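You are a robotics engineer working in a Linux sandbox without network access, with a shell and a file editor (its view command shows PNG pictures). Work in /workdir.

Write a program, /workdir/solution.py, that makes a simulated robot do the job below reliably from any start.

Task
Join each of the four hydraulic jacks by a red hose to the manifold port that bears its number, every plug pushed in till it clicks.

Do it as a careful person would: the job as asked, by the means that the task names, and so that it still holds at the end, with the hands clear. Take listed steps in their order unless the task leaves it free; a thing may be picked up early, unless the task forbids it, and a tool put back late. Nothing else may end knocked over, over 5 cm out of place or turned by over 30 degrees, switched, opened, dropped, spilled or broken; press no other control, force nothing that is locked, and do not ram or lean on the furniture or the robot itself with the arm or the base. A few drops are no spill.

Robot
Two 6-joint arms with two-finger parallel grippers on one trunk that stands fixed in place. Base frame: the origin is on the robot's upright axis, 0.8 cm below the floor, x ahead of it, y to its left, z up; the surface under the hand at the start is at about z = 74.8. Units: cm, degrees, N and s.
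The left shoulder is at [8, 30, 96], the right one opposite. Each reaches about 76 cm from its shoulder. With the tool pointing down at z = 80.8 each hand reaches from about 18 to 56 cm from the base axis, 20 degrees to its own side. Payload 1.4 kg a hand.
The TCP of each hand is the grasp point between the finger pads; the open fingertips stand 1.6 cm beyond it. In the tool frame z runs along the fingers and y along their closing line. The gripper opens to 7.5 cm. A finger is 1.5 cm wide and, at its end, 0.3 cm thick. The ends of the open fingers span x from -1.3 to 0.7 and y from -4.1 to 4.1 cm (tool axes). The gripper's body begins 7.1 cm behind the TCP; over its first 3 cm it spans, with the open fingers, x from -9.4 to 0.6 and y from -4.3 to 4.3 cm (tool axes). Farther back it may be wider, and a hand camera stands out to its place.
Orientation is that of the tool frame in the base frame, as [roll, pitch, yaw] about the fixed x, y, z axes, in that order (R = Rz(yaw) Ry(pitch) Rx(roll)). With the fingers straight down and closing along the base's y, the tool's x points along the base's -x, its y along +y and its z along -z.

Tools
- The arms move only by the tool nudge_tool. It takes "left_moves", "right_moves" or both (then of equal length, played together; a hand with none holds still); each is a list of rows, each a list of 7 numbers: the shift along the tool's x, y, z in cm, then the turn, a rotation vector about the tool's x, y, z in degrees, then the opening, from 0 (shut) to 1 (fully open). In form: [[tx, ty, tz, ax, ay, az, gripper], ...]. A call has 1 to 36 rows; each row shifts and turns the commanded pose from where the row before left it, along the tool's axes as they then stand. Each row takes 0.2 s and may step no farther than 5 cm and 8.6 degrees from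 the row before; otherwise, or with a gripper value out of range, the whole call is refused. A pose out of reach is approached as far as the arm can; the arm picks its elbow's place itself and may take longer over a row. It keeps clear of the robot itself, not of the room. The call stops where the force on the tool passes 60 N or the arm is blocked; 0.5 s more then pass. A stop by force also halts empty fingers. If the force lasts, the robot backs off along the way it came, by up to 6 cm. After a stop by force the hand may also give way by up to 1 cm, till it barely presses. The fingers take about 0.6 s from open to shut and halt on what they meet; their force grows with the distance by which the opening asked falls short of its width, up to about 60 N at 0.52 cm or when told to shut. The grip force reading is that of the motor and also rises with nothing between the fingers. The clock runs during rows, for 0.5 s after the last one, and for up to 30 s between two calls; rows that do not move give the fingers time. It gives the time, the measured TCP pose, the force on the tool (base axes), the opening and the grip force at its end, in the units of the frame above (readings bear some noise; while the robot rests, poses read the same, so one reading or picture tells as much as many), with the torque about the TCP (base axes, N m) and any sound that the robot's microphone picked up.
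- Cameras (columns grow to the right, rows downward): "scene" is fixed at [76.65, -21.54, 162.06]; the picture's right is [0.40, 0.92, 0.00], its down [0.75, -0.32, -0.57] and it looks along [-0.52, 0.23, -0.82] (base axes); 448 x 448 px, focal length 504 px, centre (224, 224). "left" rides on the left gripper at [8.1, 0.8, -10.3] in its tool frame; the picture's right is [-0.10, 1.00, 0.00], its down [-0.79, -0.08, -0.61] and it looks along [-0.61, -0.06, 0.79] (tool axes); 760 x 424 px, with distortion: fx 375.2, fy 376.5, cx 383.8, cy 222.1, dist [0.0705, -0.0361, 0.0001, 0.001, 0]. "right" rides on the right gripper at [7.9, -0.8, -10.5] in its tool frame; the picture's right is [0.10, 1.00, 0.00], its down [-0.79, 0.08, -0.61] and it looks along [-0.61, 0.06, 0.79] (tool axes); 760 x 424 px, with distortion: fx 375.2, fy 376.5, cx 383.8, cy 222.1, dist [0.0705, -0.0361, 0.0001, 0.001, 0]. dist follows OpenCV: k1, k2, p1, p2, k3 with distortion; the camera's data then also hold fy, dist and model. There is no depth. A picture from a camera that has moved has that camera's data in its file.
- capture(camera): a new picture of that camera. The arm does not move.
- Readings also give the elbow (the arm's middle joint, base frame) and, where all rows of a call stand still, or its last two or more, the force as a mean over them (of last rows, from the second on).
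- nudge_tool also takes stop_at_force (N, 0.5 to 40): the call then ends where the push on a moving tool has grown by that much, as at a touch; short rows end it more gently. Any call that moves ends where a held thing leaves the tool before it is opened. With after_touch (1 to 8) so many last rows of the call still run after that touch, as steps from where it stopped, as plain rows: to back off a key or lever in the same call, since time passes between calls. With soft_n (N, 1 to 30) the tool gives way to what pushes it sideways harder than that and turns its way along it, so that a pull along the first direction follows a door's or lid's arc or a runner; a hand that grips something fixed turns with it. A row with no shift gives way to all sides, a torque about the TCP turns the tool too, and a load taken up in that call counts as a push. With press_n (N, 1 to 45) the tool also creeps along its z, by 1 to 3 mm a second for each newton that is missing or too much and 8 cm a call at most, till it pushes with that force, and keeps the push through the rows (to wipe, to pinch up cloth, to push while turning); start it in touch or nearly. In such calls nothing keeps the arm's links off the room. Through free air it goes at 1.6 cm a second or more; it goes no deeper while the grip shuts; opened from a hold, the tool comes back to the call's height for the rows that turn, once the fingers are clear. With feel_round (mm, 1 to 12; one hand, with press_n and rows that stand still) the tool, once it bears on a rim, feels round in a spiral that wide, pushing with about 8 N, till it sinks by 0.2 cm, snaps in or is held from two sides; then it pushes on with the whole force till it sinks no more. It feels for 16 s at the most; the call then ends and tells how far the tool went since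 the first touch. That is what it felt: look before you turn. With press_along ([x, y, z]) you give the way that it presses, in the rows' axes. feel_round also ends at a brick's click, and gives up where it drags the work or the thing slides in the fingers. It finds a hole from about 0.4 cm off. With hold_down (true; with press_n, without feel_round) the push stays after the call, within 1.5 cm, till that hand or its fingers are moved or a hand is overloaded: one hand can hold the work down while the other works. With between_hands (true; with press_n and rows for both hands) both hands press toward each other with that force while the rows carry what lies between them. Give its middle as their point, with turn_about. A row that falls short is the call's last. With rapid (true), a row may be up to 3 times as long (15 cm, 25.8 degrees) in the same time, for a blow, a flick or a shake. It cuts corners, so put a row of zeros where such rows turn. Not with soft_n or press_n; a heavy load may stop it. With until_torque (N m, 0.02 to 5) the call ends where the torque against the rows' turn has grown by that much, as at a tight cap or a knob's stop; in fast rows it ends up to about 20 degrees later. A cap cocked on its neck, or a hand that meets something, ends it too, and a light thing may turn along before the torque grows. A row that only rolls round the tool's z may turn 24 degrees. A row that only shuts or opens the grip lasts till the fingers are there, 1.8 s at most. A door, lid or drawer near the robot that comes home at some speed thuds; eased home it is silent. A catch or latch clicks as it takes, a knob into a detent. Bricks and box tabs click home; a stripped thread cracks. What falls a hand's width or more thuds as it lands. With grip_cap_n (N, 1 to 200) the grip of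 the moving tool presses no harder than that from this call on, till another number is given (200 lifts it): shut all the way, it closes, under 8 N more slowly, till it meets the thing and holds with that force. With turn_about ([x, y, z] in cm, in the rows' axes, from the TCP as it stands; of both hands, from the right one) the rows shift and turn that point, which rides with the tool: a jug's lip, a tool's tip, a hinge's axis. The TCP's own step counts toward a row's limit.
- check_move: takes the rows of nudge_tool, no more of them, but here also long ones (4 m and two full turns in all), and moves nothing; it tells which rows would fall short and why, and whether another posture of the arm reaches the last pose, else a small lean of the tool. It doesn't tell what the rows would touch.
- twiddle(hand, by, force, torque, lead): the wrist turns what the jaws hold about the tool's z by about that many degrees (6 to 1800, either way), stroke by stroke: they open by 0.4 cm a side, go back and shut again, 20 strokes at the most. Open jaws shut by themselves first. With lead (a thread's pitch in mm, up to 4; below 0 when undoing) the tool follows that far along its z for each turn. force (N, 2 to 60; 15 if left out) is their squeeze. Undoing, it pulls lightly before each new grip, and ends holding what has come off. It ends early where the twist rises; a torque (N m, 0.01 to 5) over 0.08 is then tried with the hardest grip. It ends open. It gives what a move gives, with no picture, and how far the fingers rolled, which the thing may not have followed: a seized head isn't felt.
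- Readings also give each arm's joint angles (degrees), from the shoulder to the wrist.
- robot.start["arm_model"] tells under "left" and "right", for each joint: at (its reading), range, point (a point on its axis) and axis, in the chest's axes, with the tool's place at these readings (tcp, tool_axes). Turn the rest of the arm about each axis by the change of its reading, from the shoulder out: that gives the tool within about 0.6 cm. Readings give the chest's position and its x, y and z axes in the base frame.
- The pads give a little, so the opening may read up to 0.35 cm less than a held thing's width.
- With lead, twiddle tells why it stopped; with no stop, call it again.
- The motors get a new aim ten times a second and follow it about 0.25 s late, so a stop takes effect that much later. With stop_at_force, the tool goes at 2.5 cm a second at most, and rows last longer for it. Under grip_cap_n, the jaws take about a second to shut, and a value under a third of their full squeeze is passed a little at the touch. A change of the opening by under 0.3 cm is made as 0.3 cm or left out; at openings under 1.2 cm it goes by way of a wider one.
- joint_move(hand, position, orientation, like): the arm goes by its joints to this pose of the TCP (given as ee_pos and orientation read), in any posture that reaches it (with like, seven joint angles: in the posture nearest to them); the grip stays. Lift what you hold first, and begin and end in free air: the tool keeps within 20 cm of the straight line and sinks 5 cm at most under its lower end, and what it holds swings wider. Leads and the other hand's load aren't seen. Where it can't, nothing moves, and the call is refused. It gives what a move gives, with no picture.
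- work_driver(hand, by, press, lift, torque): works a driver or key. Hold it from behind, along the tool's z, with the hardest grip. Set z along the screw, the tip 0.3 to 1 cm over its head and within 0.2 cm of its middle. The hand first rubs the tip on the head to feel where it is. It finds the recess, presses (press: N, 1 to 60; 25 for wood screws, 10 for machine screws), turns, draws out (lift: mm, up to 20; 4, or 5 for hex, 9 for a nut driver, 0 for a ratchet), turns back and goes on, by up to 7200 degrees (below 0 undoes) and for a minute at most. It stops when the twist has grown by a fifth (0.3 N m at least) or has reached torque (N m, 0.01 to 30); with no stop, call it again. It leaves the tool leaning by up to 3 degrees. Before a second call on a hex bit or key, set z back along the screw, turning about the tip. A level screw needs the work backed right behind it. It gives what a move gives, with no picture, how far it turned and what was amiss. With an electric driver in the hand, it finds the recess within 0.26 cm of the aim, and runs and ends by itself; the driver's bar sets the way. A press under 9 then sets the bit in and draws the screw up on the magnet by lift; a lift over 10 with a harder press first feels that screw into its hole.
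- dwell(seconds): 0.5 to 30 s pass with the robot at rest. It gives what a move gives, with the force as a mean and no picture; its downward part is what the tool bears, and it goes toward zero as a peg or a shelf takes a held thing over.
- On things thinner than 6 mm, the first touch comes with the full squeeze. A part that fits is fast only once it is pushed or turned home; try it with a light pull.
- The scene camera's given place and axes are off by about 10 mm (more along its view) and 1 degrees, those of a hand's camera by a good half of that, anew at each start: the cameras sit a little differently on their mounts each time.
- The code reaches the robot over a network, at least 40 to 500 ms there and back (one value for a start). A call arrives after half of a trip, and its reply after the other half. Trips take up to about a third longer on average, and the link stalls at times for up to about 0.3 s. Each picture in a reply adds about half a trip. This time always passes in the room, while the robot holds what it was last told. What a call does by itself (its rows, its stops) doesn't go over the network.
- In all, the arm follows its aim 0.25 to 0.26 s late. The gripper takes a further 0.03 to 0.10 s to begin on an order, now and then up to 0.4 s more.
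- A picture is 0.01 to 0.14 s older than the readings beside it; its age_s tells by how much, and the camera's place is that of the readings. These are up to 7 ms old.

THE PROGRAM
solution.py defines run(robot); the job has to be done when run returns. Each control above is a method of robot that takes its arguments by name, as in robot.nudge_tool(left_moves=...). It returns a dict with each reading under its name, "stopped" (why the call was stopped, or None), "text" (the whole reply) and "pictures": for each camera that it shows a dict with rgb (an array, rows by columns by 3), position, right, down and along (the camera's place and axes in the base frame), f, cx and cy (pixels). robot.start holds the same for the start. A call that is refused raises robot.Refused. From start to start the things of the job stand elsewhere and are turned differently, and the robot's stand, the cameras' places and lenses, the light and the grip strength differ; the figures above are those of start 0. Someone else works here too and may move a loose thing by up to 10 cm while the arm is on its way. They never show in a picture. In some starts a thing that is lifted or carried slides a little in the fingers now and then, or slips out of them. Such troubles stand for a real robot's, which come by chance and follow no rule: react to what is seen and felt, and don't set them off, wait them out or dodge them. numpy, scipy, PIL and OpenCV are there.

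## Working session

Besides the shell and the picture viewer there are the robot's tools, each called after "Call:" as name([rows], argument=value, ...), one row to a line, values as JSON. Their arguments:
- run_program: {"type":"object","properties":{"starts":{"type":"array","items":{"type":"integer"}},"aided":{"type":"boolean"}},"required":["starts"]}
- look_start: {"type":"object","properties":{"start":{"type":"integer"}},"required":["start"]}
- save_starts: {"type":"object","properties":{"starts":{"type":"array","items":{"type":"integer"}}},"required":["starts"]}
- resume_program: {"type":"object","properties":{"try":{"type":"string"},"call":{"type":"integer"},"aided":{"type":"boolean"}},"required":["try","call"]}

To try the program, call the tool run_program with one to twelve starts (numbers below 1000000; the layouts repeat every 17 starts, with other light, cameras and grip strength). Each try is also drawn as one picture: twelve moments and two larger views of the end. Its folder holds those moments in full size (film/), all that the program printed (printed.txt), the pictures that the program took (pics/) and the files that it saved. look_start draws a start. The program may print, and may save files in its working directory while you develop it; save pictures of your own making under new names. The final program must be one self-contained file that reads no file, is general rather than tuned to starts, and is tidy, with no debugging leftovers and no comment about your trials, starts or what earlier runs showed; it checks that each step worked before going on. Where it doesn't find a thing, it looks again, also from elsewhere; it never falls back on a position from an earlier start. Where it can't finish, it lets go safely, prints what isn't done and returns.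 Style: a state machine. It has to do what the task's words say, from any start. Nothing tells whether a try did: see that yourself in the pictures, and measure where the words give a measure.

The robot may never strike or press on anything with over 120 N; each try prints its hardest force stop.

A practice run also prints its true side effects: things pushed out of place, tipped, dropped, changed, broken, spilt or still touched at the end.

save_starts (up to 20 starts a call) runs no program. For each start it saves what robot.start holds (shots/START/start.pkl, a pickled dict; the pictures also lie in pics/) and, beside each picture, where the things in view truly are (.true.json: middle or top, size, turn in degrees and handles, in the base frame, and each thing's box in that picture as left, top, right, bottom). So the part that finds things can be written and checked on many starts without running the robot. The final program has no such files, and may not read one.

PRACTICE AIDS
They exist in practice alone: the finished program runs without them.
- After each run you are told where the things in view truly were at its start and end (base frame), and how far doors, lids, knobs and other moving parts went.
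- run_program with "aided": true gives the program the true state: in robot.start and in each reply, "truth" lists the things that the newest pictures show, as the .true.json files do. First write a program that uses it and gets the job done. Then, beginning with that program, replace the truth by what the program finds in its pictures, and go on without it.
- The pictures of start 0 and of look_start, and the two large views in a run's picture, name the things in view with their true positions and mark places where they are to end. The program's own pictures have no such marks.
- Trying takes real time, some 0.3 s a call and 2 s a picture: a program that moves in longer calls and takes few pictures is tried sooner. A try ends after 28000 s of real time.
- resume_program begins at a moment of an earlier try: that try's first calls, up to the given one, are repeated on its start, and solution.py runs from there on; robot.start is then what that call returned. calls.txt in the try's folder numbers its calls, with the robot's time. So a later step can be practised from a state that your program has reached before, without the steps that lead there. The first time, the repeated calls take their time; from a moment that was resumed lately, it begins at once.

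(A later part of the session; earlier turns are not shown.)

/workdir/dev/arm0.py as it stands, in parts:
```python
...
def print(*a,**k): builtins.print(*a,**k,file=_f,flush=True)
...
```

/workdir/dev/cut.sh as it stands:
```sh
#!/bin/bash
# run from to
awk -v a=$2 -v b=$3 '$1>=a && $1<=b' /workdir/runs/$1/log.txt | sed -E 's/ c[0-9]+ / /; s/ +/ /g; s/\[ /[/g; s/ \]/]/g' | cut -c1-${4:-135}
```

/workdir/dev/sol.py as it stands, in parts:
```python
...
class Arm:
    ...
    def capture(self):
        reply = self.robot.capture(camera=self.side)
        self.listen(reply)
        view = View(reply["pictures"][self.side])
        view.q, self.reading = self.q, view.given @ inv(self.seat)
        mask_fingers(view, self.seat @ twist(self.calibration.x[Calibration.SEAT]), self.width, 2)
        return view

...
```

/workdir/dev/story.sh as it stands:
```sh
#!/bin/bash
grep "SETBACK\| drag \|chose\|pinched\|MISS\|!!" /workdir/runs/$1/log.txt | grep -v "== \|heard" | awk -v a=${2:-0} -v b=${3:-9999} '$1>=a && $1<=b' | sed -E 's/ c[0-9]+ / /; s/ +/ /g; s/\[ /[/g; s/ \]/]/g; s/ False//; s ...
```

Call:
run_program(starts=[17,18,19,20,23,24,25,26,27,30,31,33])

```text
start 17: the program ran to its end; ended at 894 s after 676 calls; force stops 0; side effects: none; picture: runs/023_start17/film.png
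truly, at the start (base frame, cm): red hydraulic hose middle [30.0, 24.3, 75.4]; hose plug middle [41.8, 24.3, 75.8], turned -73.0 degrees; hose plug middle [40.6, 29.7, 75.8], turned -80.0 degrees; red hydraulic hose middle [34.3, 7.8, 75.4]; hose plug middle [45.2, 3.1, 75.8], turned -99.0 degrees; hose plug middle [46.2, 10.1, 75.8], turned -93.0 degrees; red hydraulic hose middle [28.8, -3.3, 75.5]; hose plug middle [39.3, -0.9, 75.9], turned 111.0 degrees; hose plug middle [39.7, -6.4, 75.8], turned 67.0 degrees; red hydraulic hose middle [27.9, -16.1, 77.0]; hose plug middle [38.4, -15.4, 75.8], turned 104.0 degrees; hose plug middle [37.3, -22.4, 75.8], turned 66.0 degrees; top plate middle [40.5, 41.0, 75.9], turned -88.0 degrees; gear wheel middle [24.8, 46.0, 75.5], turned -68.0 degrees; filter candle middle [30.8, 53.4, 82.0], turned -88.0 degrees; candle holder middle [33.5, 56.3, 76.0], turned -88.0 degrees
truly, at the end (base frame, cm): red hydraulic hose middle [37.5, 14.6, 78.6]; hose plug middle [47.9, 3.6, 79.6], turned -90.0 degrees; hose plug middle [47.3, 26.2, 79.6], turned -88.0 degrees; red hydraulic hose middle [35.9, 9.8, 76.5]; hose plug middle [47.9, 8.1, 79.6], turned -88.0 degrees; hose plug middle [46.5, 14.5, 75.8], turned -82.0 degrees; red hydraulic hose middle [37.1, -10.6, 78.9]; hose plug middle [48.6, -14.8, 79.6], turned 92.0 degrees; hose plug middle [48.3, -5.7, 79.6], turned 92.0 degrees; red hydraulic hose middle [38.3, -20.4, 77.9]; hose plug middle [48.6, -23.9, 79.6], turned 94.0 degrees; hose plug middle [48.6, -25.2, 76.1], turned 64.0 degrees; filter candle middle [30.8, 53.4, 82.0], turned -88.0 degrees; gear wheel middle [24.8, 46.0, 75.5], turned -68.0 degrees; filter candle middle [36.4, 53.6, 82.0], turned -88.0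 degrees; top plate middle [40.5, 41.0, 75.9], turned -88.0 degrees
273 MISS 1
290 SETBACK the plug was not held well
490 SETBACK a plug could not be pulled clear
520 SETBACK a plug could not be pulled clear
553 SETBACK a plug could not be pulled clear
580 SETBACK a plug could not be pulled clear
616 SETBACK a plug could not be pulled clear
650 SETBACK a plug could not be pulled clear
684 SETBACK a plug could not be pulled clear
718 SETBACK a plug could not be pulled clear
754 SETBACK a plug could not be pulled clear
780 SETBACK a plug could not be pulled clear
812 SETBACK a plug could not be pulled clear
833 SETBACK a plug could not be pulled clear
865 SETBACK a plug could not be pulled clear
892 SETBACK a plug could not be pulled clear
Not done: a plug could not be pulled clear. Still without a plug: jack 1, port 3.
894 2:28 0:28 3:28 5:28 7:28 6:34 views 193 real 1334 cpu 158

start 18: the program ran to its end; ended at 943 s after 623 calls; force stops 0; side effects: none; picture: runs/023_start18/film.png
truly, at the start (base frame, cm): red hydraulic hose middle [25.4, 26.2, 77.0]; hose plug middle [36.9, 27.6, 76.1], turned -58.0 degrees; hose plug middle [35.9, 31.0, 75.8], turned -75.0 degrees; red hydraulic hose middle [34.3, 19.6, 75.9]; hose plug middle [45.7, 15.6, 75.8], turned -95.0 degrees; hose plug middle [43.4, 18.3, 76.2], turned -118.0 degrees; red hydraulic hose middle [37.3, -0.9, 75.4]; hose plug middle [46.6, 6.3, 75.8], turned -68.0 degrees; hose plug middle [49.2, 0.8, 75.8], turned -67.0 degrees; red hydraulic hose middle [35.8, -25.5, 75.4]; hose plug middle [44.5, -17.3, 75.8], turned -61.0 degrees; hose plug middle [47.4, -22.6, 75.8], turned -61.0 degrees; top plate middle [40.6, 41.6, 76.0], turned -83.0 degrees; gear wheel middle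 [24.6, 45.2, 75.6], turned -63.0 degrees; filter candle middle [35.4, 53.7, 82.0], turned -83.0 degrees; candle holder middle [32.3, 56.2, 76.1], turned -83.0 degrees
truly, at the end (base frame, cm): red hydraulic hose middle [40.0, 14.9, 78.5]; hose plug middle [51.4, 4.9, 79.7], turned -84.0 degrees; hose plug middle [48.7, 27.4, 79.7], turned -82.0 degrees; red hydraulic hose middle [39.6, 13.5, 77.6]; hose plug middle [50.8, 9.5, 79.7], turned -83.0 degrees; hose plug middle [49.7, 18.5, 79.7], turned -83.0 degrees; red hydraulic hose middle [41.8, -10.1, 78.0]; hose plug middle [52.5, -4.3, 79.6], turned -83.0 degrees; hose plug middle [53.6, -13.3, 79.7], turned -83.0 degrees; red hydraulic hose middle [43.3, -12.1, 78.8]; hose plug middle [51.9, 0.3, 79.7], turned -83.0 degrees; hose plug middle [54.6, -22.2, 79.7], turned -85.0 degrees; filter candle middle [29.9, 53.1, 82.0], turned -83.0 degrees; gear wheel middle [24.6, 45.2, 75.6], turned -63.0 degrees; filter candle middle [35.4, 53.7, 82.0], turned -83.0 degrees; filter candle middle [29.2, 58.6, 82.0], turned -83.0 degrees
332 MISS 4
525 SETBACK the plug slipped out of the fingers
624 SETBACK a plug could not be pulled clear
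686 SETBACK the plug was not held well
All four jacks are joined to their ports.
943 5:28 7:28 4:28m 6:34 0:34 3:28 2:28 1:28 views 203 real 1238 cpu 147

start 19: the program ran to its end; ended at 596 s after 480 calls; force stops 0; side effects: none; picture: runs/023_start19/film.png
truly, at the start (base frame, cm): red hydraulic hose middle [35.2, 20.2, 74.7]; hose plug middle [46.4, 16.2, 75.2], turned -95.0 degrees; hose plug middle [47.0, 22.1, 75.2], turned -95.0 degrees; red hydraulic hose middle [30.8, -5.4, 74.7]; hose plug middle [42.7, -4.9, 75.2], turned -73.0 degrees; hose plug middle [40.9, 0.8, 75.2], turned -73.0 degrees; red hydraulic hose middle [30.9, -14.6, 74.7]; hose plug middle [43.1, -10.5, 75.2], turned -85.0 degrees; hose plug middle [40.8, -22.7, 75.2], turned -113.0 degrees; red hydraulic hose middle [31.5, -29.1, 74.7]; hose plug middle [42.2, -34.3, 75.2], turned -128.0 degrees; hose plug middle [39.8, -36.7, 75.2], turned -116.0 degrees; filter candle middle [39.1, 48.6, 81.3], turned -97.0 degrees; gear wheel middle [32.1, 42.2, 74.9], turned -77.0 degrees; filter candle middle [44.7, 48.0, 81.3], turned -97.0 degrees; top plate middle [46.9, 34.9, 75.3], turned -97.0 degrees
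truly, at the end (base frame, cm): red hydraulic hose middle [39.9, 9.4, 77.9]; hose plug middle [48.6, -3.2, 79.0], turned -98.0 degrees; hose plug middle [51.3, 19.2, 79.0], turned -96.0 degrees; red hydraulic hose middle [38.6, 7.1, 77.1]; hose plug middle [49.2, 1.3, 79.0], turned -97.0 degrees; hose plug middle [50.3, 10.3, 79.0], turned -97.0 degrees; red hydraulic hose middle [35.9, -15.4, 77.3]; hose plug middle [47.6, -12.4, 79.0], turned -97.0 degrees; hose plug middle [46.5, -21.4, 79.0], turned -97.0 degrees; red hydraulic hose middle [36.8, -17.9, 78.3]; hose plug middle [48.1, -7.9, 79.0], turned -96.0 degrees; hose plug middle [45.4, -30.3, 79.0], turned -98.0 degrees; filter candle middle [39.1, 48.6, 81.3], turned -97.0 degrees; gear wheel middle [32.1, 42.2, 74.9], turned -77.0 degrees; filter candle middle [44.7, 48.0, 81.3], turned -97.0 degrees; filter candle middle [39.8, 54.2, 81.3], turned -97.0 degrees
272 SETBACK the plug was not held well
All four jacks are joined to their ports.
596 0:28 2:34 5:28 4:28 7:34 6:28 3:19 1:28 views 161 real 902 cpu 129

start 20: the program ran to its end; ended at 603 s after 463 calls; force stops 0; side effects: none; picture: runs/023_start20/film.png
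truly, at the start (base frame, cm): red hydraulic hose middle [27.9, 25.1, 75.5]; hose plug middle [38.6, 19.9, 75.9], turned -102.0 degrees; hose plug middle [39.8, 25.8, 75.9], turned -102.0 degrees; red hydraulic hose middle [28.4, 4.1, 75.5]; hose plug middle [34.1, -6.1, 75.9], turned -134.0 degrees; hose plug middle [38.6, -2.1, 75.9], turned -136.0 degrees; red hydraulic hose middle [37.0, -14.4, 75.5]; hose plug middle [49.2, -11.4, 75.9], turned -99.0 degrees; hose plug middle [47.2, -20.9, 75.9], turned -93.0 degrees; red hydraulic hose middle [37.7, -31.9, 75.5]; hose plug middle [48.5, -27.1, 75.9], turned -81.0 degrees; hose plug middle [49.5, -33.0, 75.9], turned -81.0 degrees; top plate middle [39.1, 36.9, 76.1], turned -83.0 degrees; filter candle middle [28.3, 48.3, 82.1], turned -83.0 degrees; gear wheel middle [23.0, 40.3, 75.7], turned -63.0 degrees; candle holder middle [30.7, 51.4, 76.2], turned -83.0 degrees
truly, at the end (base frame, cm): red hydraulic hose middle [38.8, 10.3, 78.5]; hose plug middle [50.2, 0.3, 79.8], turned -83.0 degrees; hose plug middle [47.3, 22.8, 79.8], turned -82.0 degrees; red hydraulic hose middle [37.9, 7.7, 78.2]; hose plug middle [49.6, 4.9, 79.8], turned -83.0 degrees; hose plug middle [48.5, 13.9, 79.8], turned -83.0 degrees; red hydraulic hose middle [40.9, -14.7, 78.0]; hose plug middle [51.4, -8.8, 79.8], turned -82.0 degrees; hose plug middle [52.6, -17.9, 79.8], turned -82.0 degrees; red hydraulic hose middle [42.3, -16.8, 78.8]; hose plug middle [50.8, -4.3, 79.8], turned -82.0 degrees; hose plug middle [53.8, -26.7, 79.8], turned -84.0 degrees; filter candle middle [28.3, 48.3, 82.1], turned -83.0 degrees; filter candle middle [33.8, 49.0, 82.1], turned -83.0 degrees; gear wheel middle [23.0, 40.3, 75.7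], turned -63.0 degrees; filter candle middle [27.5, 53.8, 82.1], turned -83.0 degrees
233 MISS 3
255 MISS 3
All four jacks are joined to their ports.
603 0:28 3:19mm 2:28 1:28 4:19 7:19 6:15 5:19 views 168 real 872 cpu 104

start 23: the program ran to its end; ended at 873 s after 687 calls; force stops 0; side effects: none; picture: runs/023_start23/film.png
truly, at the start (base frame, cm): red hydraulic hose middle [29.9, 27.3, 74.4]; hose plug middle [41.6, 32.1, 74.8], turned -52.0 degrees; hose plug middle [33.0, 39.7, 74.8], turned -29.0 degrees; red hydraulic hose middle [27.6, 9.8, 74.5]; hose plug middle [36.6, 15.4, 74.9], turned -21.0 degrees; hose plug middle [34.8, 19.2, 74.8], turned -51.0 degrees; red hydraulic hose middle [28.0, 1.6, 74.7]; hose plug middle [39.3, 0.2, 74.8], turned -110.0 degrees; hose plug middle [38.8, -2.3, 74.8], turned -96.0 degrees; red hydraulic hose middle [31.5, -12.2, 74.4]; hose plug middle [43.4, -11.7, 74.8], turned -102.0 degrees; hose plug middle [42.1, -17.5, 74.8], turned -102.0 degrees; top plate middle [39.5, 51.3, 74.9], turned -88.0 degrees
truly, at the end (base frame, cm): red hydraulic hose middle [36.5, 24.9, 77.6]; hose plug middle [47.0, 13.9, 78.6], turned -89.0 degrees; hose plug middle [46.2, 36.5, 78.6], turned -87.0 degrees; red hydraulic hose middle [35.7, 23.4, 76.9]; hose plug middle [46.8, 18.4, 78.6], turned -88.0 degrees; hose plug middle [46.5, 27.6, 78.7], turned -89.0 degrees; red hydraulic hose middle [36.1, -0.3, 77.0]; hose plug middle [47.2, 4.6, 78.6], turned -88.0 degrees; hose plug middle [47.5, -4.4, 78.6], turned -88.0 degrees; red hydraulic hose middle [37.3, -2.4, 77.7]; hose plug middle [47.1, 9.2, 78.6], turned -87.0 degrees; hose plug middle [47.7, -13.4, 78.6], turned -90.0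 degrees; gear wheel middle [23.8, 56.4, 74.5], turned -68.0 degrees; filter candle middle [29.8, 63.7, 81.0], turned -88.0 degrees; top plate middle [39.5, 51.3, 74.9], turned -88.0 degrees; filter candle middle [35.4, 63.9, 81.0], turned -88.0 degrees
438 SETBACK the plug slipped out of the fingers
464 SETBACK a plug could not be pulled clear
477 SETBACK there is no room for the fingers
491 SETBACK there is no room for the fingers
517 SETBACK a plug could not be pulled clear
544 SETBACK a plug could not be pulled clear
574 SETBACK a plug could not be pulled clear
605 SETBACK a plug could not be pulled clear
652 SETBACK the plug was not held well
742 SETBACK a plug could not be pulled clear
786 SETBACK the plug was not held well
815 SETBACK the plug was not held well
All four jacks are joined to their ports.
873 7:28 4:28 6:28 5:28 2:28 0:28 3:28 1:34 views 212 real 1266 cpu 167

start 24: the program ran to its end; ended at 607 s after 471 calls; force stops 0; side effects: none; picture: runs/023_start24/film.png
truly, at the start (base frame, cm): red hydraulic hose middle [37.3, 5.0, 76.3]; hose plug middle [46.5, 12.2, 76.0], turned -34.0 degrees; hose plug middle [41.6, 16.4, 75.9], turned -35.0 degrees; red hydraulic hose middle [33.7, 3.9, 75.4]; hose plug middle [43.3, -3.2, 75.9], turned -112.0 degrees; hose plug middle [45.5, 2.4, 75.9], turned -112.0 degrees; red hydraulic hose middle [29.4, -8.9, 75.4]; hose plug middle [41.0, -8.1, 75.9], turned -111.0 degrees; hose plug middle [40.1, -14.5, 75.9], turned -101.0 degrees; red hydraulic hose middle [32.2, -27.8, 75.4]; hose plug middle [44.1, -28.0, 75.9], turned -105.0 degrees; hose plug middle [42.5, -33.8, 75.9], turned -105.0 degrees; top plate middle [46.8, 36.4, 76.0], turned -93.0 degrees; gear wheel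 middle [31.6, 42.6, 75.6], turned -73.0 degrees; filter candle middle [38.1, 49.5, 82.0], turned -93.0 degrees; filter candle middle [43.7, 49.2, 82.0], turned -93.0 degrees
truly, at the end (base frame, cm): red hydraulic hose middle [41.6, 10.1, 78.6]; hose plug middle [51.1, -1.5, 79.7], turned -94.0 degrees; hose plug middle [52.3, 21.0, 79.7], turned -93.0 degrees; red hydraulic hose middle [40.4, 8.1, 77.8]; hose plug middle [51.4, 3.0, 79.7], turned -93.0 degrees; hose plug middle [51.8, 12.1, 79.7], turned -93.0 degrees; red hydraulic hose middle [39.2, -15.0, 78.0]; hose plug middle [50.7, -10.8, 79.7], turned -93.0 degrees; hose plug middle [50.2, -19.9, 79.7], turned -93.0 degrees; red hydraulic hose middle [40.3, -17.0, 78.7]; hose plug middle [50.9, -6.2, 79.7], turned -92.0 degrees; hose plug middle [49.8, -28.8, 79.7], turned -94.0 degrees; gear wheel middle [31.6, 42.6, 75.6], turned -73.0 degrees; top plate middle [46.8, 36.4, 76.0], turned -93.0 degrees
241 MISS 4
All four jacks are joined to their ports.
607 5:19 7:11 4:19m 6:19 0:19 3:19 1:28 2:19 views 165 real 850 cpu 89

start 25: the program ran to its end; ended at 738 s after 558 calls; force stops 0; side effects: none; picture: runs/023_start25/film.png
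truly, at the start (base frame, cm): red hydraulic hose middle [29.5, 20.4, 75.4]; hose plug middle [42.1, 23.4, 75.8], turned -61.0 degrees; hose plug middle [33.8, 32.4, 75.8], turned -37.0 degrees; red hydraulic hose middle [31.7, -0.4, 75.4]; hose plug middle [43.9, 0.4, 75.8], turned -69.0 degrees; hose plug middle [40.4, 8.2, 75.8], turned -63.0 degrees; red hydraulic hose middle [31.9, -15.2, 75.4]; hose plug middle [41.9, -9.4, 75.8], turned -74.0 degrees; hose plug middle [43.4, -13.3, 75.8], turned -67.0 degrees; red hydraulic hose middle [29.3, -25.3, 75.4]; hose plug middle [41.0, -24.5, 75.8], turned -102.0 degrees; hose plug middle [40.3, -29.1, 75.8], turned -93.0 degrees; top plate middle [41.3, 43.4, 75.9], turned -88.0 degrees; gear wheel middle [25.7, 48.4, 75.5], turned -68.0 degrees; candle holder middle [34.4, 58.7, 76.0], turned -88.0 degrees; filter candle middle [37.1, 61.6, 82.0], turned -88.0 degrees
truly, at the end (base frame, cm): red hydraulic hose middle [38.2, 17.0, 78.6]; hose plug middle [48.6, 6.0, 79.6], turned -90.0 degrees; hose plug middle [48.1, 28.6, 79.6], turned -87.0 degrees; red hydraulic hose middle [37.2, 14.7, 77.9]; hose plug middle [48.6, 10.5, 79.6], turned -88.0 degrees; hose plug middle [48.3, 19.6, 79.6], turned -88.0 degrees; red hydraulic hose middle [37.9, -8.2, 78.0]; hose plug middle [49.0, -3.3, 79.7], turned -88.0 degrees; hose plug middle [49.3, -12.4, 79.6], turned -88.0 degrees; red hydraulic hose middle [39.1, -10.3, 78.8]; hose plug middle [48.9, 1.3, 79.6], turned -88.0 degrees; hose plug middle [49.5, -21.3, 79.6], turned -90.0 degrees; gear wheel middle [25.7, 48.4, 75.5], turned -68.0 degrees; filter candle middle [31.7, 55.8, 82.0], turned -88.0 degrees; filter candle middle [37.3, 56.0, 82.0], turned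 -88.0 degrees; top plate middle [41.3, 43.4, 75.9], turned -88.0 degrees
208 MISS 0
341 MISS 1
469 SETBACK the plug slipped out of the fingers
567 SETBACK the plug was not held well
All four jacks are joined to their ports.
738 2:28 0:19m 3:19 1:28m 7:19 4:28 6:28 5:28 views 197 real 1034 cpu 114

start 26: the program ran to its end; ended at 548 s after 485 calls; force stops 0; side effects: none; picture: runs/023_start26/film.png
truly, at the start (base frame, cm): red hydraulic hose middle [33.0, 36.6, 74.8]; hose plug middle [44.1, 32.3, 75.2], turned -96.0 degrees; hose plug middle [44.8, 38.3, 75.2], turned -96.0 degrees; red hydraulic hose middle [27.3, 19.7, 74.8]; hose plug middle [38.8, 18.1, 75.2], turned -81.0 degrees; hose plug middle [38.6, 22.6, 75.2], turned -92.0 degrees; red hydraulic hose middle [31.3, 7.2, 74.8]; hose plug middle [42.1, 13.0, 75.2], turned -78.0 degrees; hose plug middle [43.2, 3.6, 75.2], turned -92.0 degrees; red hydraulic hose middle [31.7, -4.5, 74.8]; hose plug middle [43.0, -8.9, 75.2], turned -127.0 degrees; hose plug middle [38.3, -14.5, 75.2], turned -130.0 degrees; top plate middle [43.1, 49.3, 75.4], turned -92.0 degrees
truly, at the end (base frame, cm): red hydraulic hose middle [38.3, 23.0, 78.2]; hose plug middle [48.0, 11.4, 79.1], turned -93.0 degrees; hose plug middle [48.8, 34.0, 79.1], turned -91.0 degrees; red hydraulic hose middle [37.0, 20.9, 77.5]; hose plug middle [48.2, 16.0, 79.1], turned -92.0 degrees; hose plug middle [48.5, 25.1, 79.1], turned -92.0 degrees; red hydraulic hose middle [36.2, -1.9, 77.4]; hose plug middle [47.7, 2.2, 79.0], turned -92.0 degrees; hose plug middle [47.3, -6.9, 79.1], turned -93.0 degrees; red hydraulic hose middle [37.3, -4.2, 78.3]; hose plug middle [47.8, 6.7, 79.1],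 turned -91.0 degrees; hose plug middle [46.9, -15.8, 79.1], turned -94.0 degrees; gear wheel middle [27.8, 55.3, 75.0], turned -72.0 degrees; top plate middle [43.1, 49.3, 75.4], turned -92.0 degrees
193 MISS 4
All four jacks are joined to their ports.
548 5:28 4:28m 7:28 6:28 2:34 0:34 3:28 1:34 views 176 real 875 cpu 97

start 27: the program ran to its end; ended at 650 s after 614 calls; force stops 0; side effects: none; picture: runs/023_start27/film.png
truly, at the start (base frame, cm): red hydraulic hose middle [28.0, 30.4, 74.2]; hose plug middle [39.3, 33.9, 74.7], turned -58.0 degrees; hose plug middle [36.1, 39.0, 74.7], turned -58.0 degrees; red hydraulic hose middle [26.2, 11.9, 74.2]; hose plug middle [37.9, 12.4, 74.7], turned -68.0 degrees; hose plug middle [36.9, 16.6, 74.7], turned -82.0 degrees; red hydraulic hose middle [27.1, 1.9, 74.2]; hose plug middle [36.7, 8.7, 74.7], turned -69.0 degrees; hose plug middle [38.9, 3.1, 74.7], turned -69.0 degrees; red hydraulic hose middle [29.2, -21.1, 74.2]; hose plug middle [32.6, -8.3, 74.7], turned -32.0 degrees; hose plug middle [42.2, -18.9, 74.7], turned -62.0 degrees; top plate middle [35.1, 54.7, 74.8], turned -82.0 degrees
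truly, at the end (base frame, cm): red hydraulic hose middle [34.7, 28.1, 77.6]; hose plug middle [46.3, 18.2, 78.5], turned -83.0 degrees; hose plug middle [43.3, 40.6, 78.5], turned -81.0 degrees; red hydraulic hose middle [33.8, 25.9, 76.8]; hose plug middle [45.6, 22.7, 78.5], turned -82.0 degrees; hose plug middle [44.4, 31.8, 78.5], turned -82.0 degrees; red hydraulic hose middle [36.9, 3.1, 76.7]; hose plug middle [47.4, 9.1, 78.5], turned -83.0 degrees; hose plug middle [48.6, 0.0, 78.5], turned -82.0 degrees; red hydraulic hose middle [38.4, 1.1, 77.5]; hose plug middle [46.9, 13.6, 78.5], turned -82.0 degrees; hose plug middle [49.8, -8.8, 78.5], turned -84.0 degrees; top plate middle [35.1, 54.7, 74.8], turned -82.0 degrees
390 MISS 5
410 MISS 5
508 MISS 4
525 MISS 4
590 SETBACK the plug was not held well
All four jacks are joined to their ports.
650 0:34 2:34 3:28 1:34 7:28 5:28mm 4:34mm 6:28 views 229 real 1018 cpu 109

start 30: the program ran to its end; ended at 727 s after 463 calls; force stops 0; side effects: none; picture: runs/023_start30/film.png
truly, at the start (base frame, cm): red hydraulic hose middle [27.1, 25.1, 73.7]; hose plug middle [35.3, 16.4, 74.1], turned -122.0 degrees; hose plug middle [38.5, 21.5, 74.1], turned -122.0 degrees; red hydraulic hose middle [33.3, 2.2, 73.7]; hose plug middle [44.7, -0.9, 74.1], turned -90.0 degrees; hose plug middle [44.8, 5.1, 74.1], turned -90.0 degrees; red hydraulic hose middle [33.5, -15.6, 73.7]; hose plug middle [43.3, -5.8, 74.1], turned -60.0 degrees; hose plug middle [45.2, -22.7, 74.1], turned -106.0 degrees; red hydraulic hose middle [23.8, -23.4, 73.7]; hose plug middle [35.5, -25.0, 74.1], turned -112.0 degrees; hose plug middle [33.3, -30.5, 74.1], turned -112.0 degrees; top plate middle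 [44.9, 37.9, 74.3], turned -94.0 degrees; gear wheel middle [29.8, 44.5, 73.9], turned -74.0 degrees; filter candle middle [36.5, 51.2, 80.3], turned -94.0 degrees; filter candle middle [42.1, 50.9, 80.3], turned -94.0 degrees
truly, at the end (base frame, cm): red hydraulic hose middle [39.3, 11.9, 77.1]; hose plug middle [48.6, -0.1, 78.0], turned -95.0 degrees; hose plug middle [50.1, 22.5, 78.0], turned -92.0 degrees; red hydraulic hose middle [38.0, 9.8, 76.3]; hose plug middle [48.9, 4.5, 78.0], turned -94.0 degrees; hose plug middle [49.6, 13.6, 78.0], turned -94.0 degrees; red hydraulic hose middle [36.4, -13.1, 76.4]; hose plug middle [48.0, -9.3, 78.0], turned -94.0 degrees; hose plug middle [47.3, -18.4, 78.0], turned -93.0 degrees; red hydraulic hose middle [37.4, -15.3, 77.1]; hose plug middle [48.3, -4.7, 78.0], turned -93.0 degrees; hose plug middle [46.7, -27.3, 78.0], turned -95.0 degrees; filter candle middle [36.5, 51.2, 80.3], turned -94.0 degrees; gear wheel middle [29.8, 44.5, 73.9], turned -74.0 degrees; filter candle middle [42.1, 50.9, 80.3], turned -94.0 degrees; filter candle middle [36.9, 56.8, 80.3], turned -94.0 degrees
All four jacks are joined to their ports.
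726 2:28 3:28 0:34 1:28 5:34 4:34 7:28 6:34 views 163 real 937 cpu 102

start 31: the program ran to its end; ended at 2062 s after 1183 calls; force stops 0; side effects: none; picture: runs/023_start31/film.png
truly, at the start (base frame, cm): red hydraulic hose middle [27.3, 10.0, 74.9]; hose plug middle [38.8, 12.2, 75.1], turned -66.0 degrees; hose plug middle [36.9, 16.5, 75.1], turned -70.0 degrees; red hydraulic hose middle [24.6, 2.0, 75.1]; hose plug middle [32.4, -6.8, 75.1], turned -122.0 degrees; hose plug middle [35.9, -1.9, 75.1], turned -123.0 degrees; red hydraulic hose middle [31.1, -6.4, 74.6]; hose plug middle [42.3, -10.2, 75.1], turned -123.0 degrees; hose plug middle [39.1, -15.2, 75.1], turned -123.0 degrees; red hydraulic hose middle [24.3, -26.9, 74.6]; hose plug middle [36.0, -28.9, 75.1], turned -115.0 degrees; hose plug middle [33.5, -34.4, 75.1], turned -115.0 degrees; filter candle middle [43.0, 45.3, 81.3], turned -103.0 degrees; gear wheel middle [35.4, 39.6, 74.8], turned -83.0 degrees; filter candle middle [48.5, 44.0, 81.3], turned -103.0 degrees; filter candle middle [44.2, 50.7, 81.3], turned -103.0 degrees
truly, at the end (base frame, cm): red hydraulic hose middle [39.9, 13.6, 75.9]; hose plug middle [50.1, 10.8, 75.2], turned -81.0 degrees; hose plug middle [52.1, 14.8, 78.9], turned -102.0 degrees; red hydraulic hose middle [38.7, 5.8, 76.3]; hose plug middle [48.1, -2.8, 78.9], turned -104.0 degrees; hose plug middle [50.9, 8.0, 75.3], turned -116.0 degrees; red hydraulic hose middle [33.1, -18.2, 77.2]; hose plug middle [45.1, -16.3, 78.9], turned -103.0 degrees; hose plug middle [43.1, -25.2, 78.9], turned -103.0 degrees; red hydraulic hose middle [33.8, -20.7, 78.0]; hose plug middle [46.1, -11.9, 78.9], turned -102.0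 degrees; hose plug middle [41.1, -33.9, 78.9], turned -104.0 degrees; top plate middle [49.3, 30.8, 75.2], turned -103.0 degrees
158 SETBACK the plug slipped out of the fingers
464 MISS 4
493 MISS 4
520 MISS 4
557 MISS 4
593 MISS 4
629 MISS 4
648 SETBACK the plug was not held well
926 SETBACK a plug could not be pulled clear
1009 SETBACK a plug could not be pulled clear
1118 SETBACK a plug could not be pulled clear
1206 SETBACK a plug could not be pulled clear
1294 SETBACK a plug could not be pulled clear
1374 SETBACK a plug could not be pulled clear
1482 SETBACK a plug could not be pulled clear
1573 SETBACK a plug could not be pulled clear
1664 SETBACK a plug could not be pulled clear
1753 SETBACK a plug could not be pulled clear
1858 SETBACK a plug could not be pulled clear
1963 SETBACK a plug could not be pulled clear
2059 SETBACK the fingers did not get down to the plug
Not done: the fingers did not get down to the plug. Still without a plug: jack 1, port 2.
2062 2:19 5:19 7:28 4:19 6:34 0:19 views 352 real 2442 cpu 434

start 33: the program ran to its end; ended at 692 s after 555 calls; force stops 0; side effects: none; picture: runs/023_start33/film.png
truly, at the start (base frame, cm): red hydraulic hose middle [30.0, 24.4, 74.3]; hose plug middle [41.5, 21.6, 74.7], turned -89.0 degrees; hose plug middle [41.4, 27.6, 74.7], turned -89.0 degrees; red hydraulic hose middle [29.6, 1.8, 74.3]; hose plug middle [41.2, 4.1, 74.7], turned -64.0 degrees; hose plug middle [38.6, 9.5, 74.7], turned -64.0 degrees; red hydraulic hose middle [28.1, -8.0, 74.7]; hose plug middle [37.2, -1.1, 74.7], turned -70.0 degrees; hose plug middle [40.1, -6.2, 74.7], turned -69.0 degrees; red hydraulic hose middle [26.8, -11.3, 74.4]; hose plug middle [38.2, -15.1, 74.8], turned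 -123.0 degrees; hose plug middle [34.8, -19.6, 74.7], turned -119.0 degrees; top plate middle [37.1, 43.6, 74.9], turned -84.0 degrees; gear wheel middle [21.1, 47.5, 74.5], turned -64.0 degrees; filter candle middle [26.6, 55.3, 80.9], turned -84.0 degrees; filter candle middle [32.1, 55.8, 80.9], turned -84.0 degrees
truly, at the end (base frame, cm): red hydraulic hose middle [35.9, 16.9, 77.6]; hose plug middle [47.1, 6.7, 78.5], turned -85.0 degrees; hose plug middle [44.8, 29.2, 78.6], turned -83.0 degrees; red hydraulic hose middle [34.9, 14.6, 77.0]; hose plug middle [46.7, 11.3, 78.5], turned -84.0 degrees; hose plug middle [45.5, 20.3, 78.6], turned -85.0 degrees; red hydraulic hose middle [37.2, -7.9, 77.2]; hose plug middle [48.1, -2.5, 78.5], turned -84.0 degrees; hose plug middle [48.9, -11.5, 78.6], turned -84.0 degrees; red hydraulic hose middle [38.8, -10.2, 77.4]; hose plug middle [47.6, 2.1, 78.5], turned -83.0 degrees; hose plug middle [49.9, -20.4, 78.5], turned -86.0 degrees; filter candle middle [26.6, 55.3, 80.9], turned -84.0 degrees; gear wheel middle [21.1, 47.5, 74.5], turned -64.0 degrees; filter candle middle [32.1, 55.8, 80.9], turned -84.0 degrees; top plate middle [37.1, 43.6, 74.9], turned -84.0 degrees
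194 SETBACK the plug was not held well
544 TUG True
593 MISS 4
All four jacks are joined to their ports.
692 2:28 5:28 7:28 3:34 0:34 4:28m 6:34 views 200 real 1059 cpu 139
```

```bash
cd /workdir && bash dev/cut.sh 023_start33 528 552 150; grep "seated" runs/023_start33/log.txt | tail -8 | cut -c1-110; ls runs/023_start33; bash dev/story.sh 023_start17 0 560; python dev/lay.py 023_start17:0,1,2,3,4,5,6,7,8,9,10,11,12,14,17,20 023_start31:0,1,2,3,4,5,6,7,8,9,10,11,12,13,15,20
```

```text
 528 v132 held q 0.91 n 5 tip [-0.57 0.08 -0.06] ang [-1.84 0.37 -0.15] H [1.21 -0.01 -0.8] tilt 30.1 w 2.05
 528 v132 == push left 1
 530 v133 held q 0.94 n 5 tip [0.21 0.08 -0.04] ang [-0.86 0.13 0.24] H [1.29 -0.01 -0.83] tilt 29.8 w 2.05
 532 v134 held q 0.89 n 5 tip [0.3 0.03 0.] ang [-0.53 0.19 -0.3] H [1.31 -0.02 -0.83] tilt 29.6 w 2.05
 533 v134 push 3 () kept 3 click 0 trim [0. 0. 0.]
 533 v135 held q 0.94 n 5 tip [0.44 0.02 0.03] ang [-1.06 -0.21 -0.18] H [1.35 -0.02 -0.85] tilt 29.5 w 2.05
 534 v135 push 7 () kept 7 click 0 trim [0. 0.04 0.13]
 534 v136 held q 0.83 n 5 tip [0.53 -0.01 -0.06] ang [-0.96 0.96 -0.42] H [1.37 -0.03 -0.86] tilt 30.8 w 2.05
 536 v136 push 11 () kept 11 click 0 trim [0. -0.19 0.28]
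 536 v137 held q 0.89 n 5 tip [1.11 0.04 0.04] ang [-0.9 -1.23 0.47] H [1.41 -0.02 -0.86] tilt 29.5 w 2.05
 537 v137 push 15 () kept 15 click 0 trim [0. 0.34 0.12]
 537 v138 held q 0.89 n 5 tip [1.17 0.05 -0.01] ang [0.39 0.86 0.27] H [1.33 -0.01 -0.84] tilt 30.4 w 2.05
 539 v138 push 19 () kept 19 click 0 trim [0. -0. 0.04]
 539 v139 held q 0.91 n 5 tip [1.22 0.04 -0.01] ang [-0.21 0.59 0.17] H [1.37 -0.02 -0.85] tilt 30.2 w 2.05
 540 v139 push 19 (28,) kept 19 click 0 trim [0. -0.34 -0.05]
 540 v140 held q 0.78 n 5 tip [0.99 0.08 0.14] ang [-0.07 -2.55 1.18] H [1.04 -0.05 -0.94] tilt 27.1 w 2.05
 542 v140 !! left ['stopped in row 3 (left hand): the arm was blocked; the commanded pose is now the measured '] F [0.2, -1.3, -4.0]
 542 v140 push 19 (34,) kept 0 click 0 trim [0. 1.19 -0.76]
 542 v141 held q 0.89 n 5 tip [1.37 -0.01 -0.06] ang [-2.25 2.21 -0.44] H [1.35 -0.03 -0.85] tilt 31.6 w 2.05
 544 v142 held q 0.89 n 5 tip [1.39 -0.01 -0.07] ang [-2.01 2.4 -0.44] H [1.39 -0.03 -0.86] tilt 31.4 w 2.05
 544 v142 TUG True
 546 v142 == release left 1
 550 v143 seated 1 q 0.89 7 [1.52 -0.01 -0.08] [-1.63 -0.07 -0.23] False
 550 v143 == survey left 1
  679 c547 v196    seated 0 q 0.95 5 [ 1.64  0.08 -0.14] [-2.66  0.76  1.89] False
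  679 c547 v196    seated 1 q 0.86 5 [ 1.5   0.07 -0.01] [ 1.02 -1.29  1.52] False
  681 c549 v197    seated 2 q 0.92 5 [ 1.72 -0.03 -0.19] [-0.13  0.27 -0.44] False
  681 c549 v197    seated 3 q 0.86 5 [ 1.66 -0.08 -0.14] [-0.31  0.44 -1.46] False
  683 c551 v198    seated 4 q 0.83 6 [ 1.54  0.01 -0.07] [-8.9   1.38  0.88] False
  683 c551 v198    seated 5 q 0.82 6 [ 1.6  -0.04 -0.03] [-0.5  -0.89 -0.15] False
  689 c554 v199    seated 6 q 0.86 5 [ 1.48 -0.14 -0.04] [46.54  1.42 -1.73] False
  689 c554 v199    seated 7 q 0.94 5 [ 1.65 -0.08 -0.18] [-0.07  0.53 -1.68] False
calls.txt
film
film.png
log.pkl
log.txt
pics
printed.txt
solution.py
state.pkl
 53 v9 chose [-6.64 23.29 -3.88] 15 for 3 (0, 30) 0 [-8. 18.5]
 89 v12 chose [-3.97 1.99 -3.88] -10 for 2 (0, 30) 0
 139 v29 chose [-7.68 28.74 -3.89] 11 for 0 (0, 30) 0
 183 v44 chose [-4.59 16.76 -3.87] -18 for 3 (0, 30) 0
 232 v62 chose [-2.17 10.63 -3.86] -7 for 1 (-24, 36) 13
 273 v77 MISS 1
 290 v81 SB the plug was not held well
 294 v82 chose [-9.9 -1.94 -3.79] 21 for 6 (0, 30) 0 [-5. -13.4]
 327 v85 chose [-6.45 -18.44 -3.94] -41 for 5 (0, 30) 2
 371 v101 chose [-11.48 -16.3 -3.9] 13 for 7 (0, 30) 0
 413 v116 chose [-5.07 -14.96 -3.9] -22 for 6 (0, 30) 0
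 468 v137 chose [-2.03 -27.63 -3.82] -27 for 4 (0, 30) 133
 474 v137 drag right [-10.75 -21.31 -3.29] [180. 30. 142.] to [-12.18 -22.45 -3.29] [0. 0. -18.]
 485 v139 pinched 0.61
 502 v141 chose [-1.93 -28.04 -3.76] -30 for 4 (0, 30) 131
 509 v141 drag right [-11.28 -20.72 -3.29] [180. 30. 142.] to [-12.48 -21.48 -3.29] [0. 0. -18.]
 524 v144 chose [-2.1 -28.53 -3.82] -34 for 4 (0, 30) 126
 524 v144 drag right [-8.06 -24.61 -3.29] [180. 30. 148.74] to [-11.01 -28.08 -3.29] [0. 0. -24.]
 548 v147 pinched 0.63
 558 v148 chose [-2.23 -28.08 -3.81] -37 for 4 (0, 30) 132
 558 v148 drag right [-7.37 -24.57 -3.29] [180. 30. 165.29] to [-11.68 -28.94 -3.29] [0. 0. -30.]
```

View /workdir/v/show.png

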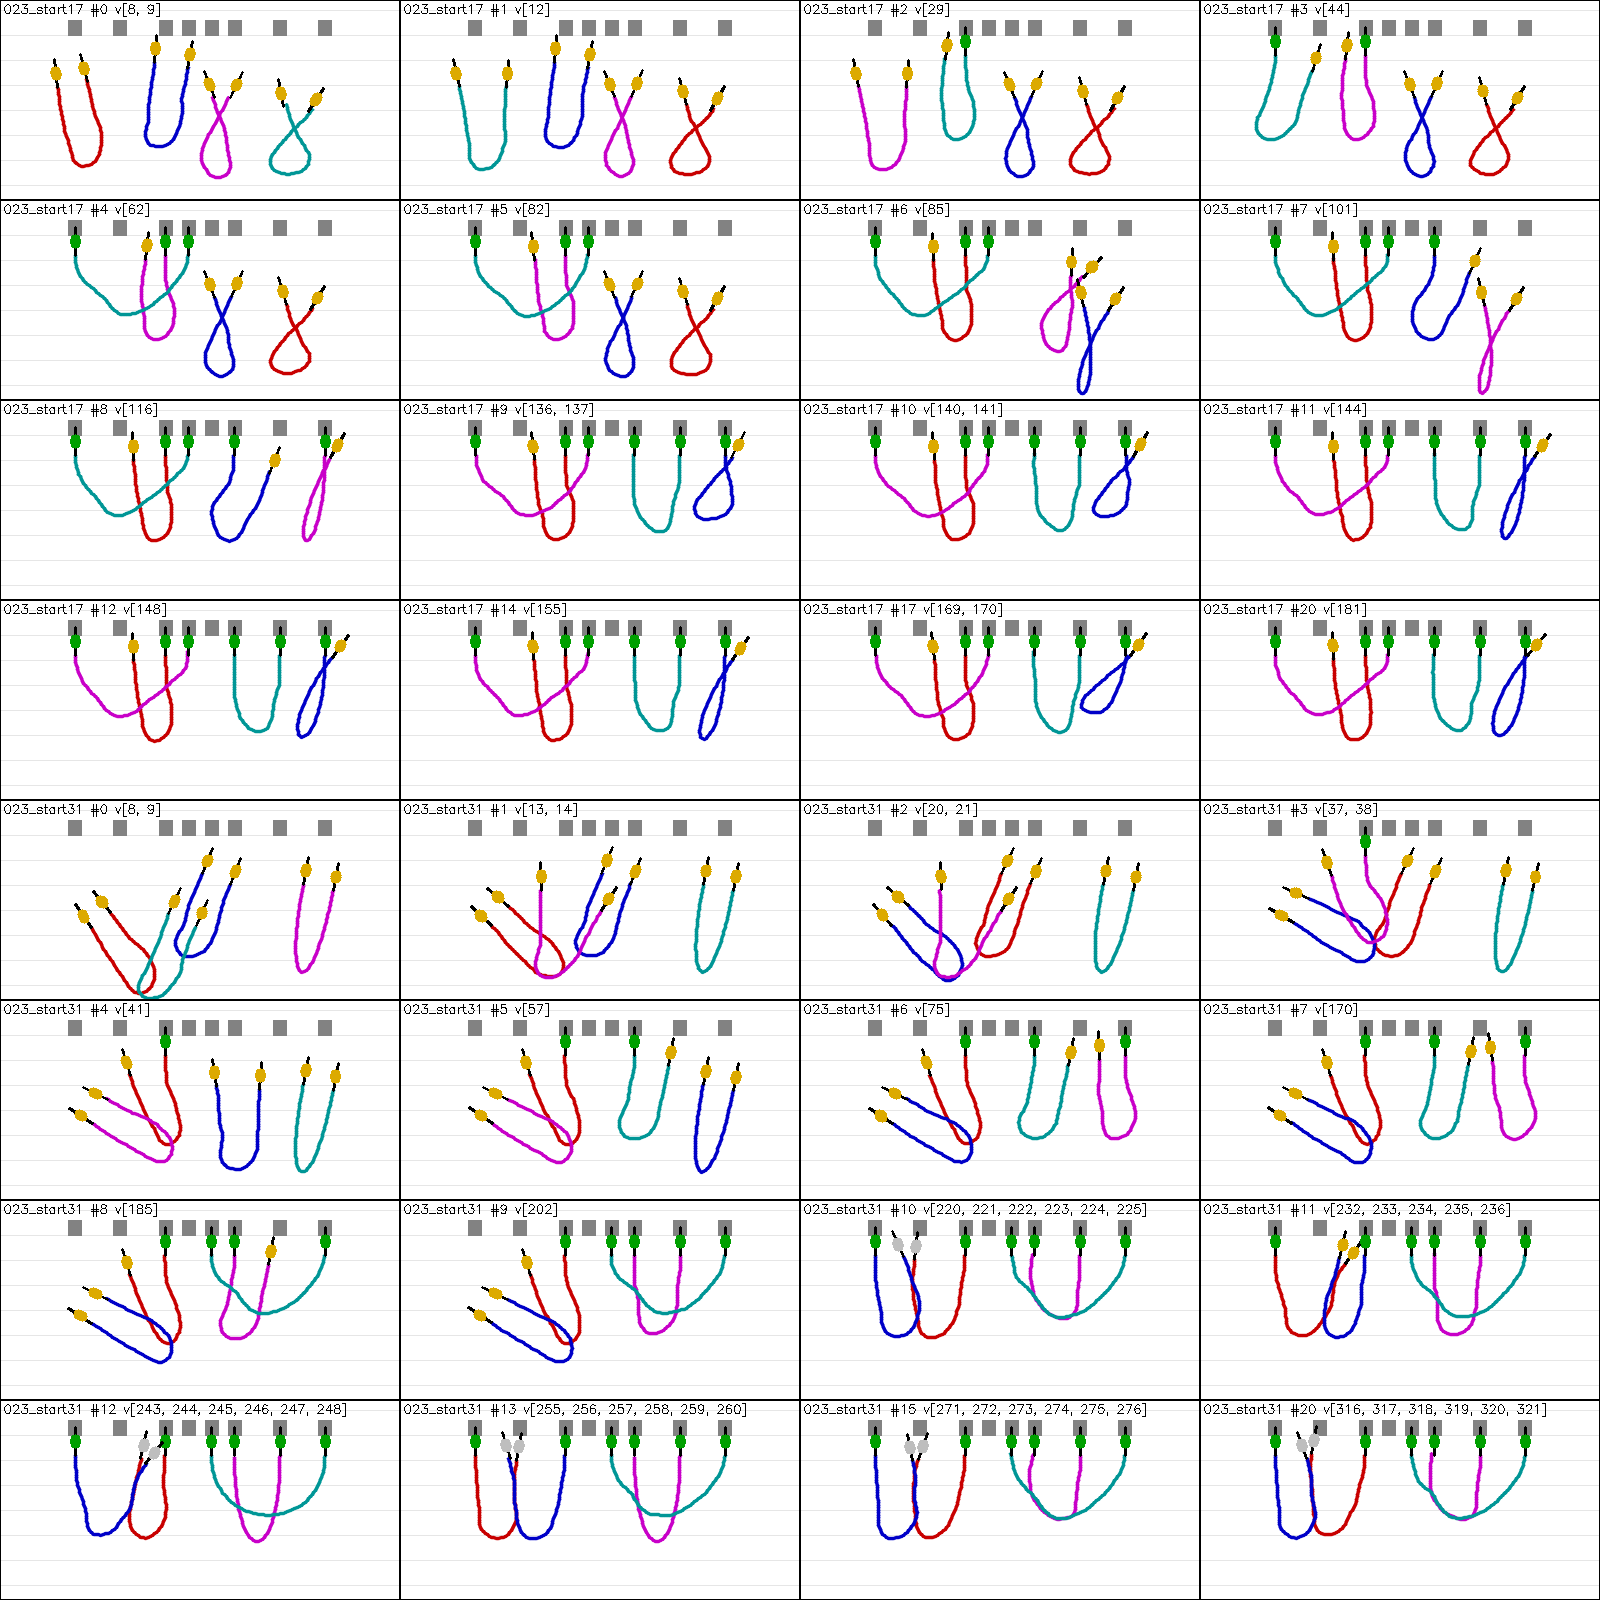

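```bash
cd /workdir && grep -n "TUG\|== release left 1" runs/023_start33/log.txt | cut -c1-80; cat > solution.py <<'EOF'
import numpy as np
def run(robot):
    a=np.array([-0.866,0,0.5])
    def show(n,r): print(n,r['left_ee_pos'],r['left_ft_force'],[l[:70] for l in r['text'].split('\n') if 'heard' in l or 'stopped' in l])
    print(robot.start['left_ee_pos'],robot.start['left_width'])
    for f in (15,25,32,38,44):
        show(f,robot.nudge_tool(left_moves=[[0]*7]*8,press_n=f,press_along=a.tolist()))
    for f in (5,15,25,35):
        show(-f,robot.nudge_tool(left_moves=[[0]*7]*12,press_n=f,press_along=(-a).tolist()))
        robot.capture(camera='left')
EOF
```

```text
300:  544 c418 v142 TUG True
301:  546 c419 v142 == release left 1
```

Call:
resume_program(try="023_start33", call=419, aided=true)

```text
start 33: the program ran to its end; ended at 571 s after 13 calls; force stops 0; side effects: hj hose b is still touched; picture: runs/024_start33/film.png
truly, at the start (base frame, cm): red hydraulic hose middle [30.0, 24.4, 74.3]; hose plug middle [41.5, 21.6, 74.7], turned -89.0 degrees; hose plug middle [41.4, 27.6, 74.7], turned -89.0 degrees; red hydraulic hose middle [29.6, 1.8, 74.3]; hose plug middle [41.2, 4.1, 74.7], turned -64.0 degrees; hose plug middle [38.6, 9.5, 74.7], turned -64.0 degrees; red hydraulic hose middle [28.1, -8.0, 74.7]; hose plug middle [37.2, -1.1, 74.7], turned -70.0 degrees; hose plug middle [40.1, -6.2, 74.7], turned -69.0 degrees; red hydraulic hose middle [26.8, -11.3, 74.4]; hose plug middle [38.2, -15.1, 74.8], turned -123.0 degrees; hose plug middle [34.8, -19.6, 74.7], turned -119.0 degrees; top plate middle [37.1, 43.6, 74.9], turned -84.0 degrees; gear wheel middle [21.1, 47.5, 74.5], turned -64.0 degrees;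 filter candle middle [26.6, 55.3, 80.9], turned -84.0 degrees; filter candle middle [32.1, 55.8, 80.9], turned -84.0 degrees
truly, at the end (base frame, cm): red hydraulic hose middle [35.9, 16.9, 77.7]; hose plug middle [47.1, 6.7, 78.5], turned -85.0 degrees; hose plug middle [44.8, 29.2, 78.6], turned -83.0 degrees; red hydraulic hose middle [34.9, 14.3, 77.0]; hose plug middle [46.7, 11.3, 78.5], turned -84.0 degrees; hose plug middle [45.4, 20.3, 78.7], turned -81.0 degrees; red hydraulic hose middle [37.0, -9.2, 76.9]; hose plug middle [48.1, -2.5, 78.5], turned -83.0 degrees; hose plug middle [47.8, -10.8, 74.7], turned -75.0 degrees; red hydraulic hose middle [37.1, -17.7, 76.7]; hose plug middle [46.6, -15.9, 74.9], turned -111.0 degrees; hose plug middle [49.9, -20.5, 78.6], turned -84.0 degrees; top plate middle [37.1, 43.6, 74.9], turned -84.0 degrees; gear wheel middle [21.1, 47.5, 74.5], turned -64.0 degrees; filter candle middle [32.1, 55.8, 80.9], turned -84.0 degrees; filter candle middle [26.6, 55.3, 80.9], turned -84.0 degrees
[44.42, 20.42, 79.23] 2.05
15 [44.6, 20.5, 79.25] [-10.1, -1.2, 7.6] []
25 [44.91, 20.57, 79.21] [-16.2, -1.6, 12.7] []
32 [45.26, 20.58, 79.27] [-26.7, -2.0, 15.6] []
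38 [44.31, 20.38, 80.24] [4.4, -0.4, -5.9] ['stopped in row 8 (left hand): the arm was blocked (hand on something o']
44 [44.07, 20.49, 81.29] [-17.8, 0.3, 10.9] []
-5 [44.5, 20.36, 80.28] [7.4, -3.2, 2.1] []
-15 [44.48, 20.21, 79.81] [13.5, -2.6, -8.4] []
-25 [44.25, 20.03, 79.9] [15.8, 0.5, -20.5] []
-35 [44.04, 19.98, 80.1] [22.4, 0.5, -36.6] []
```

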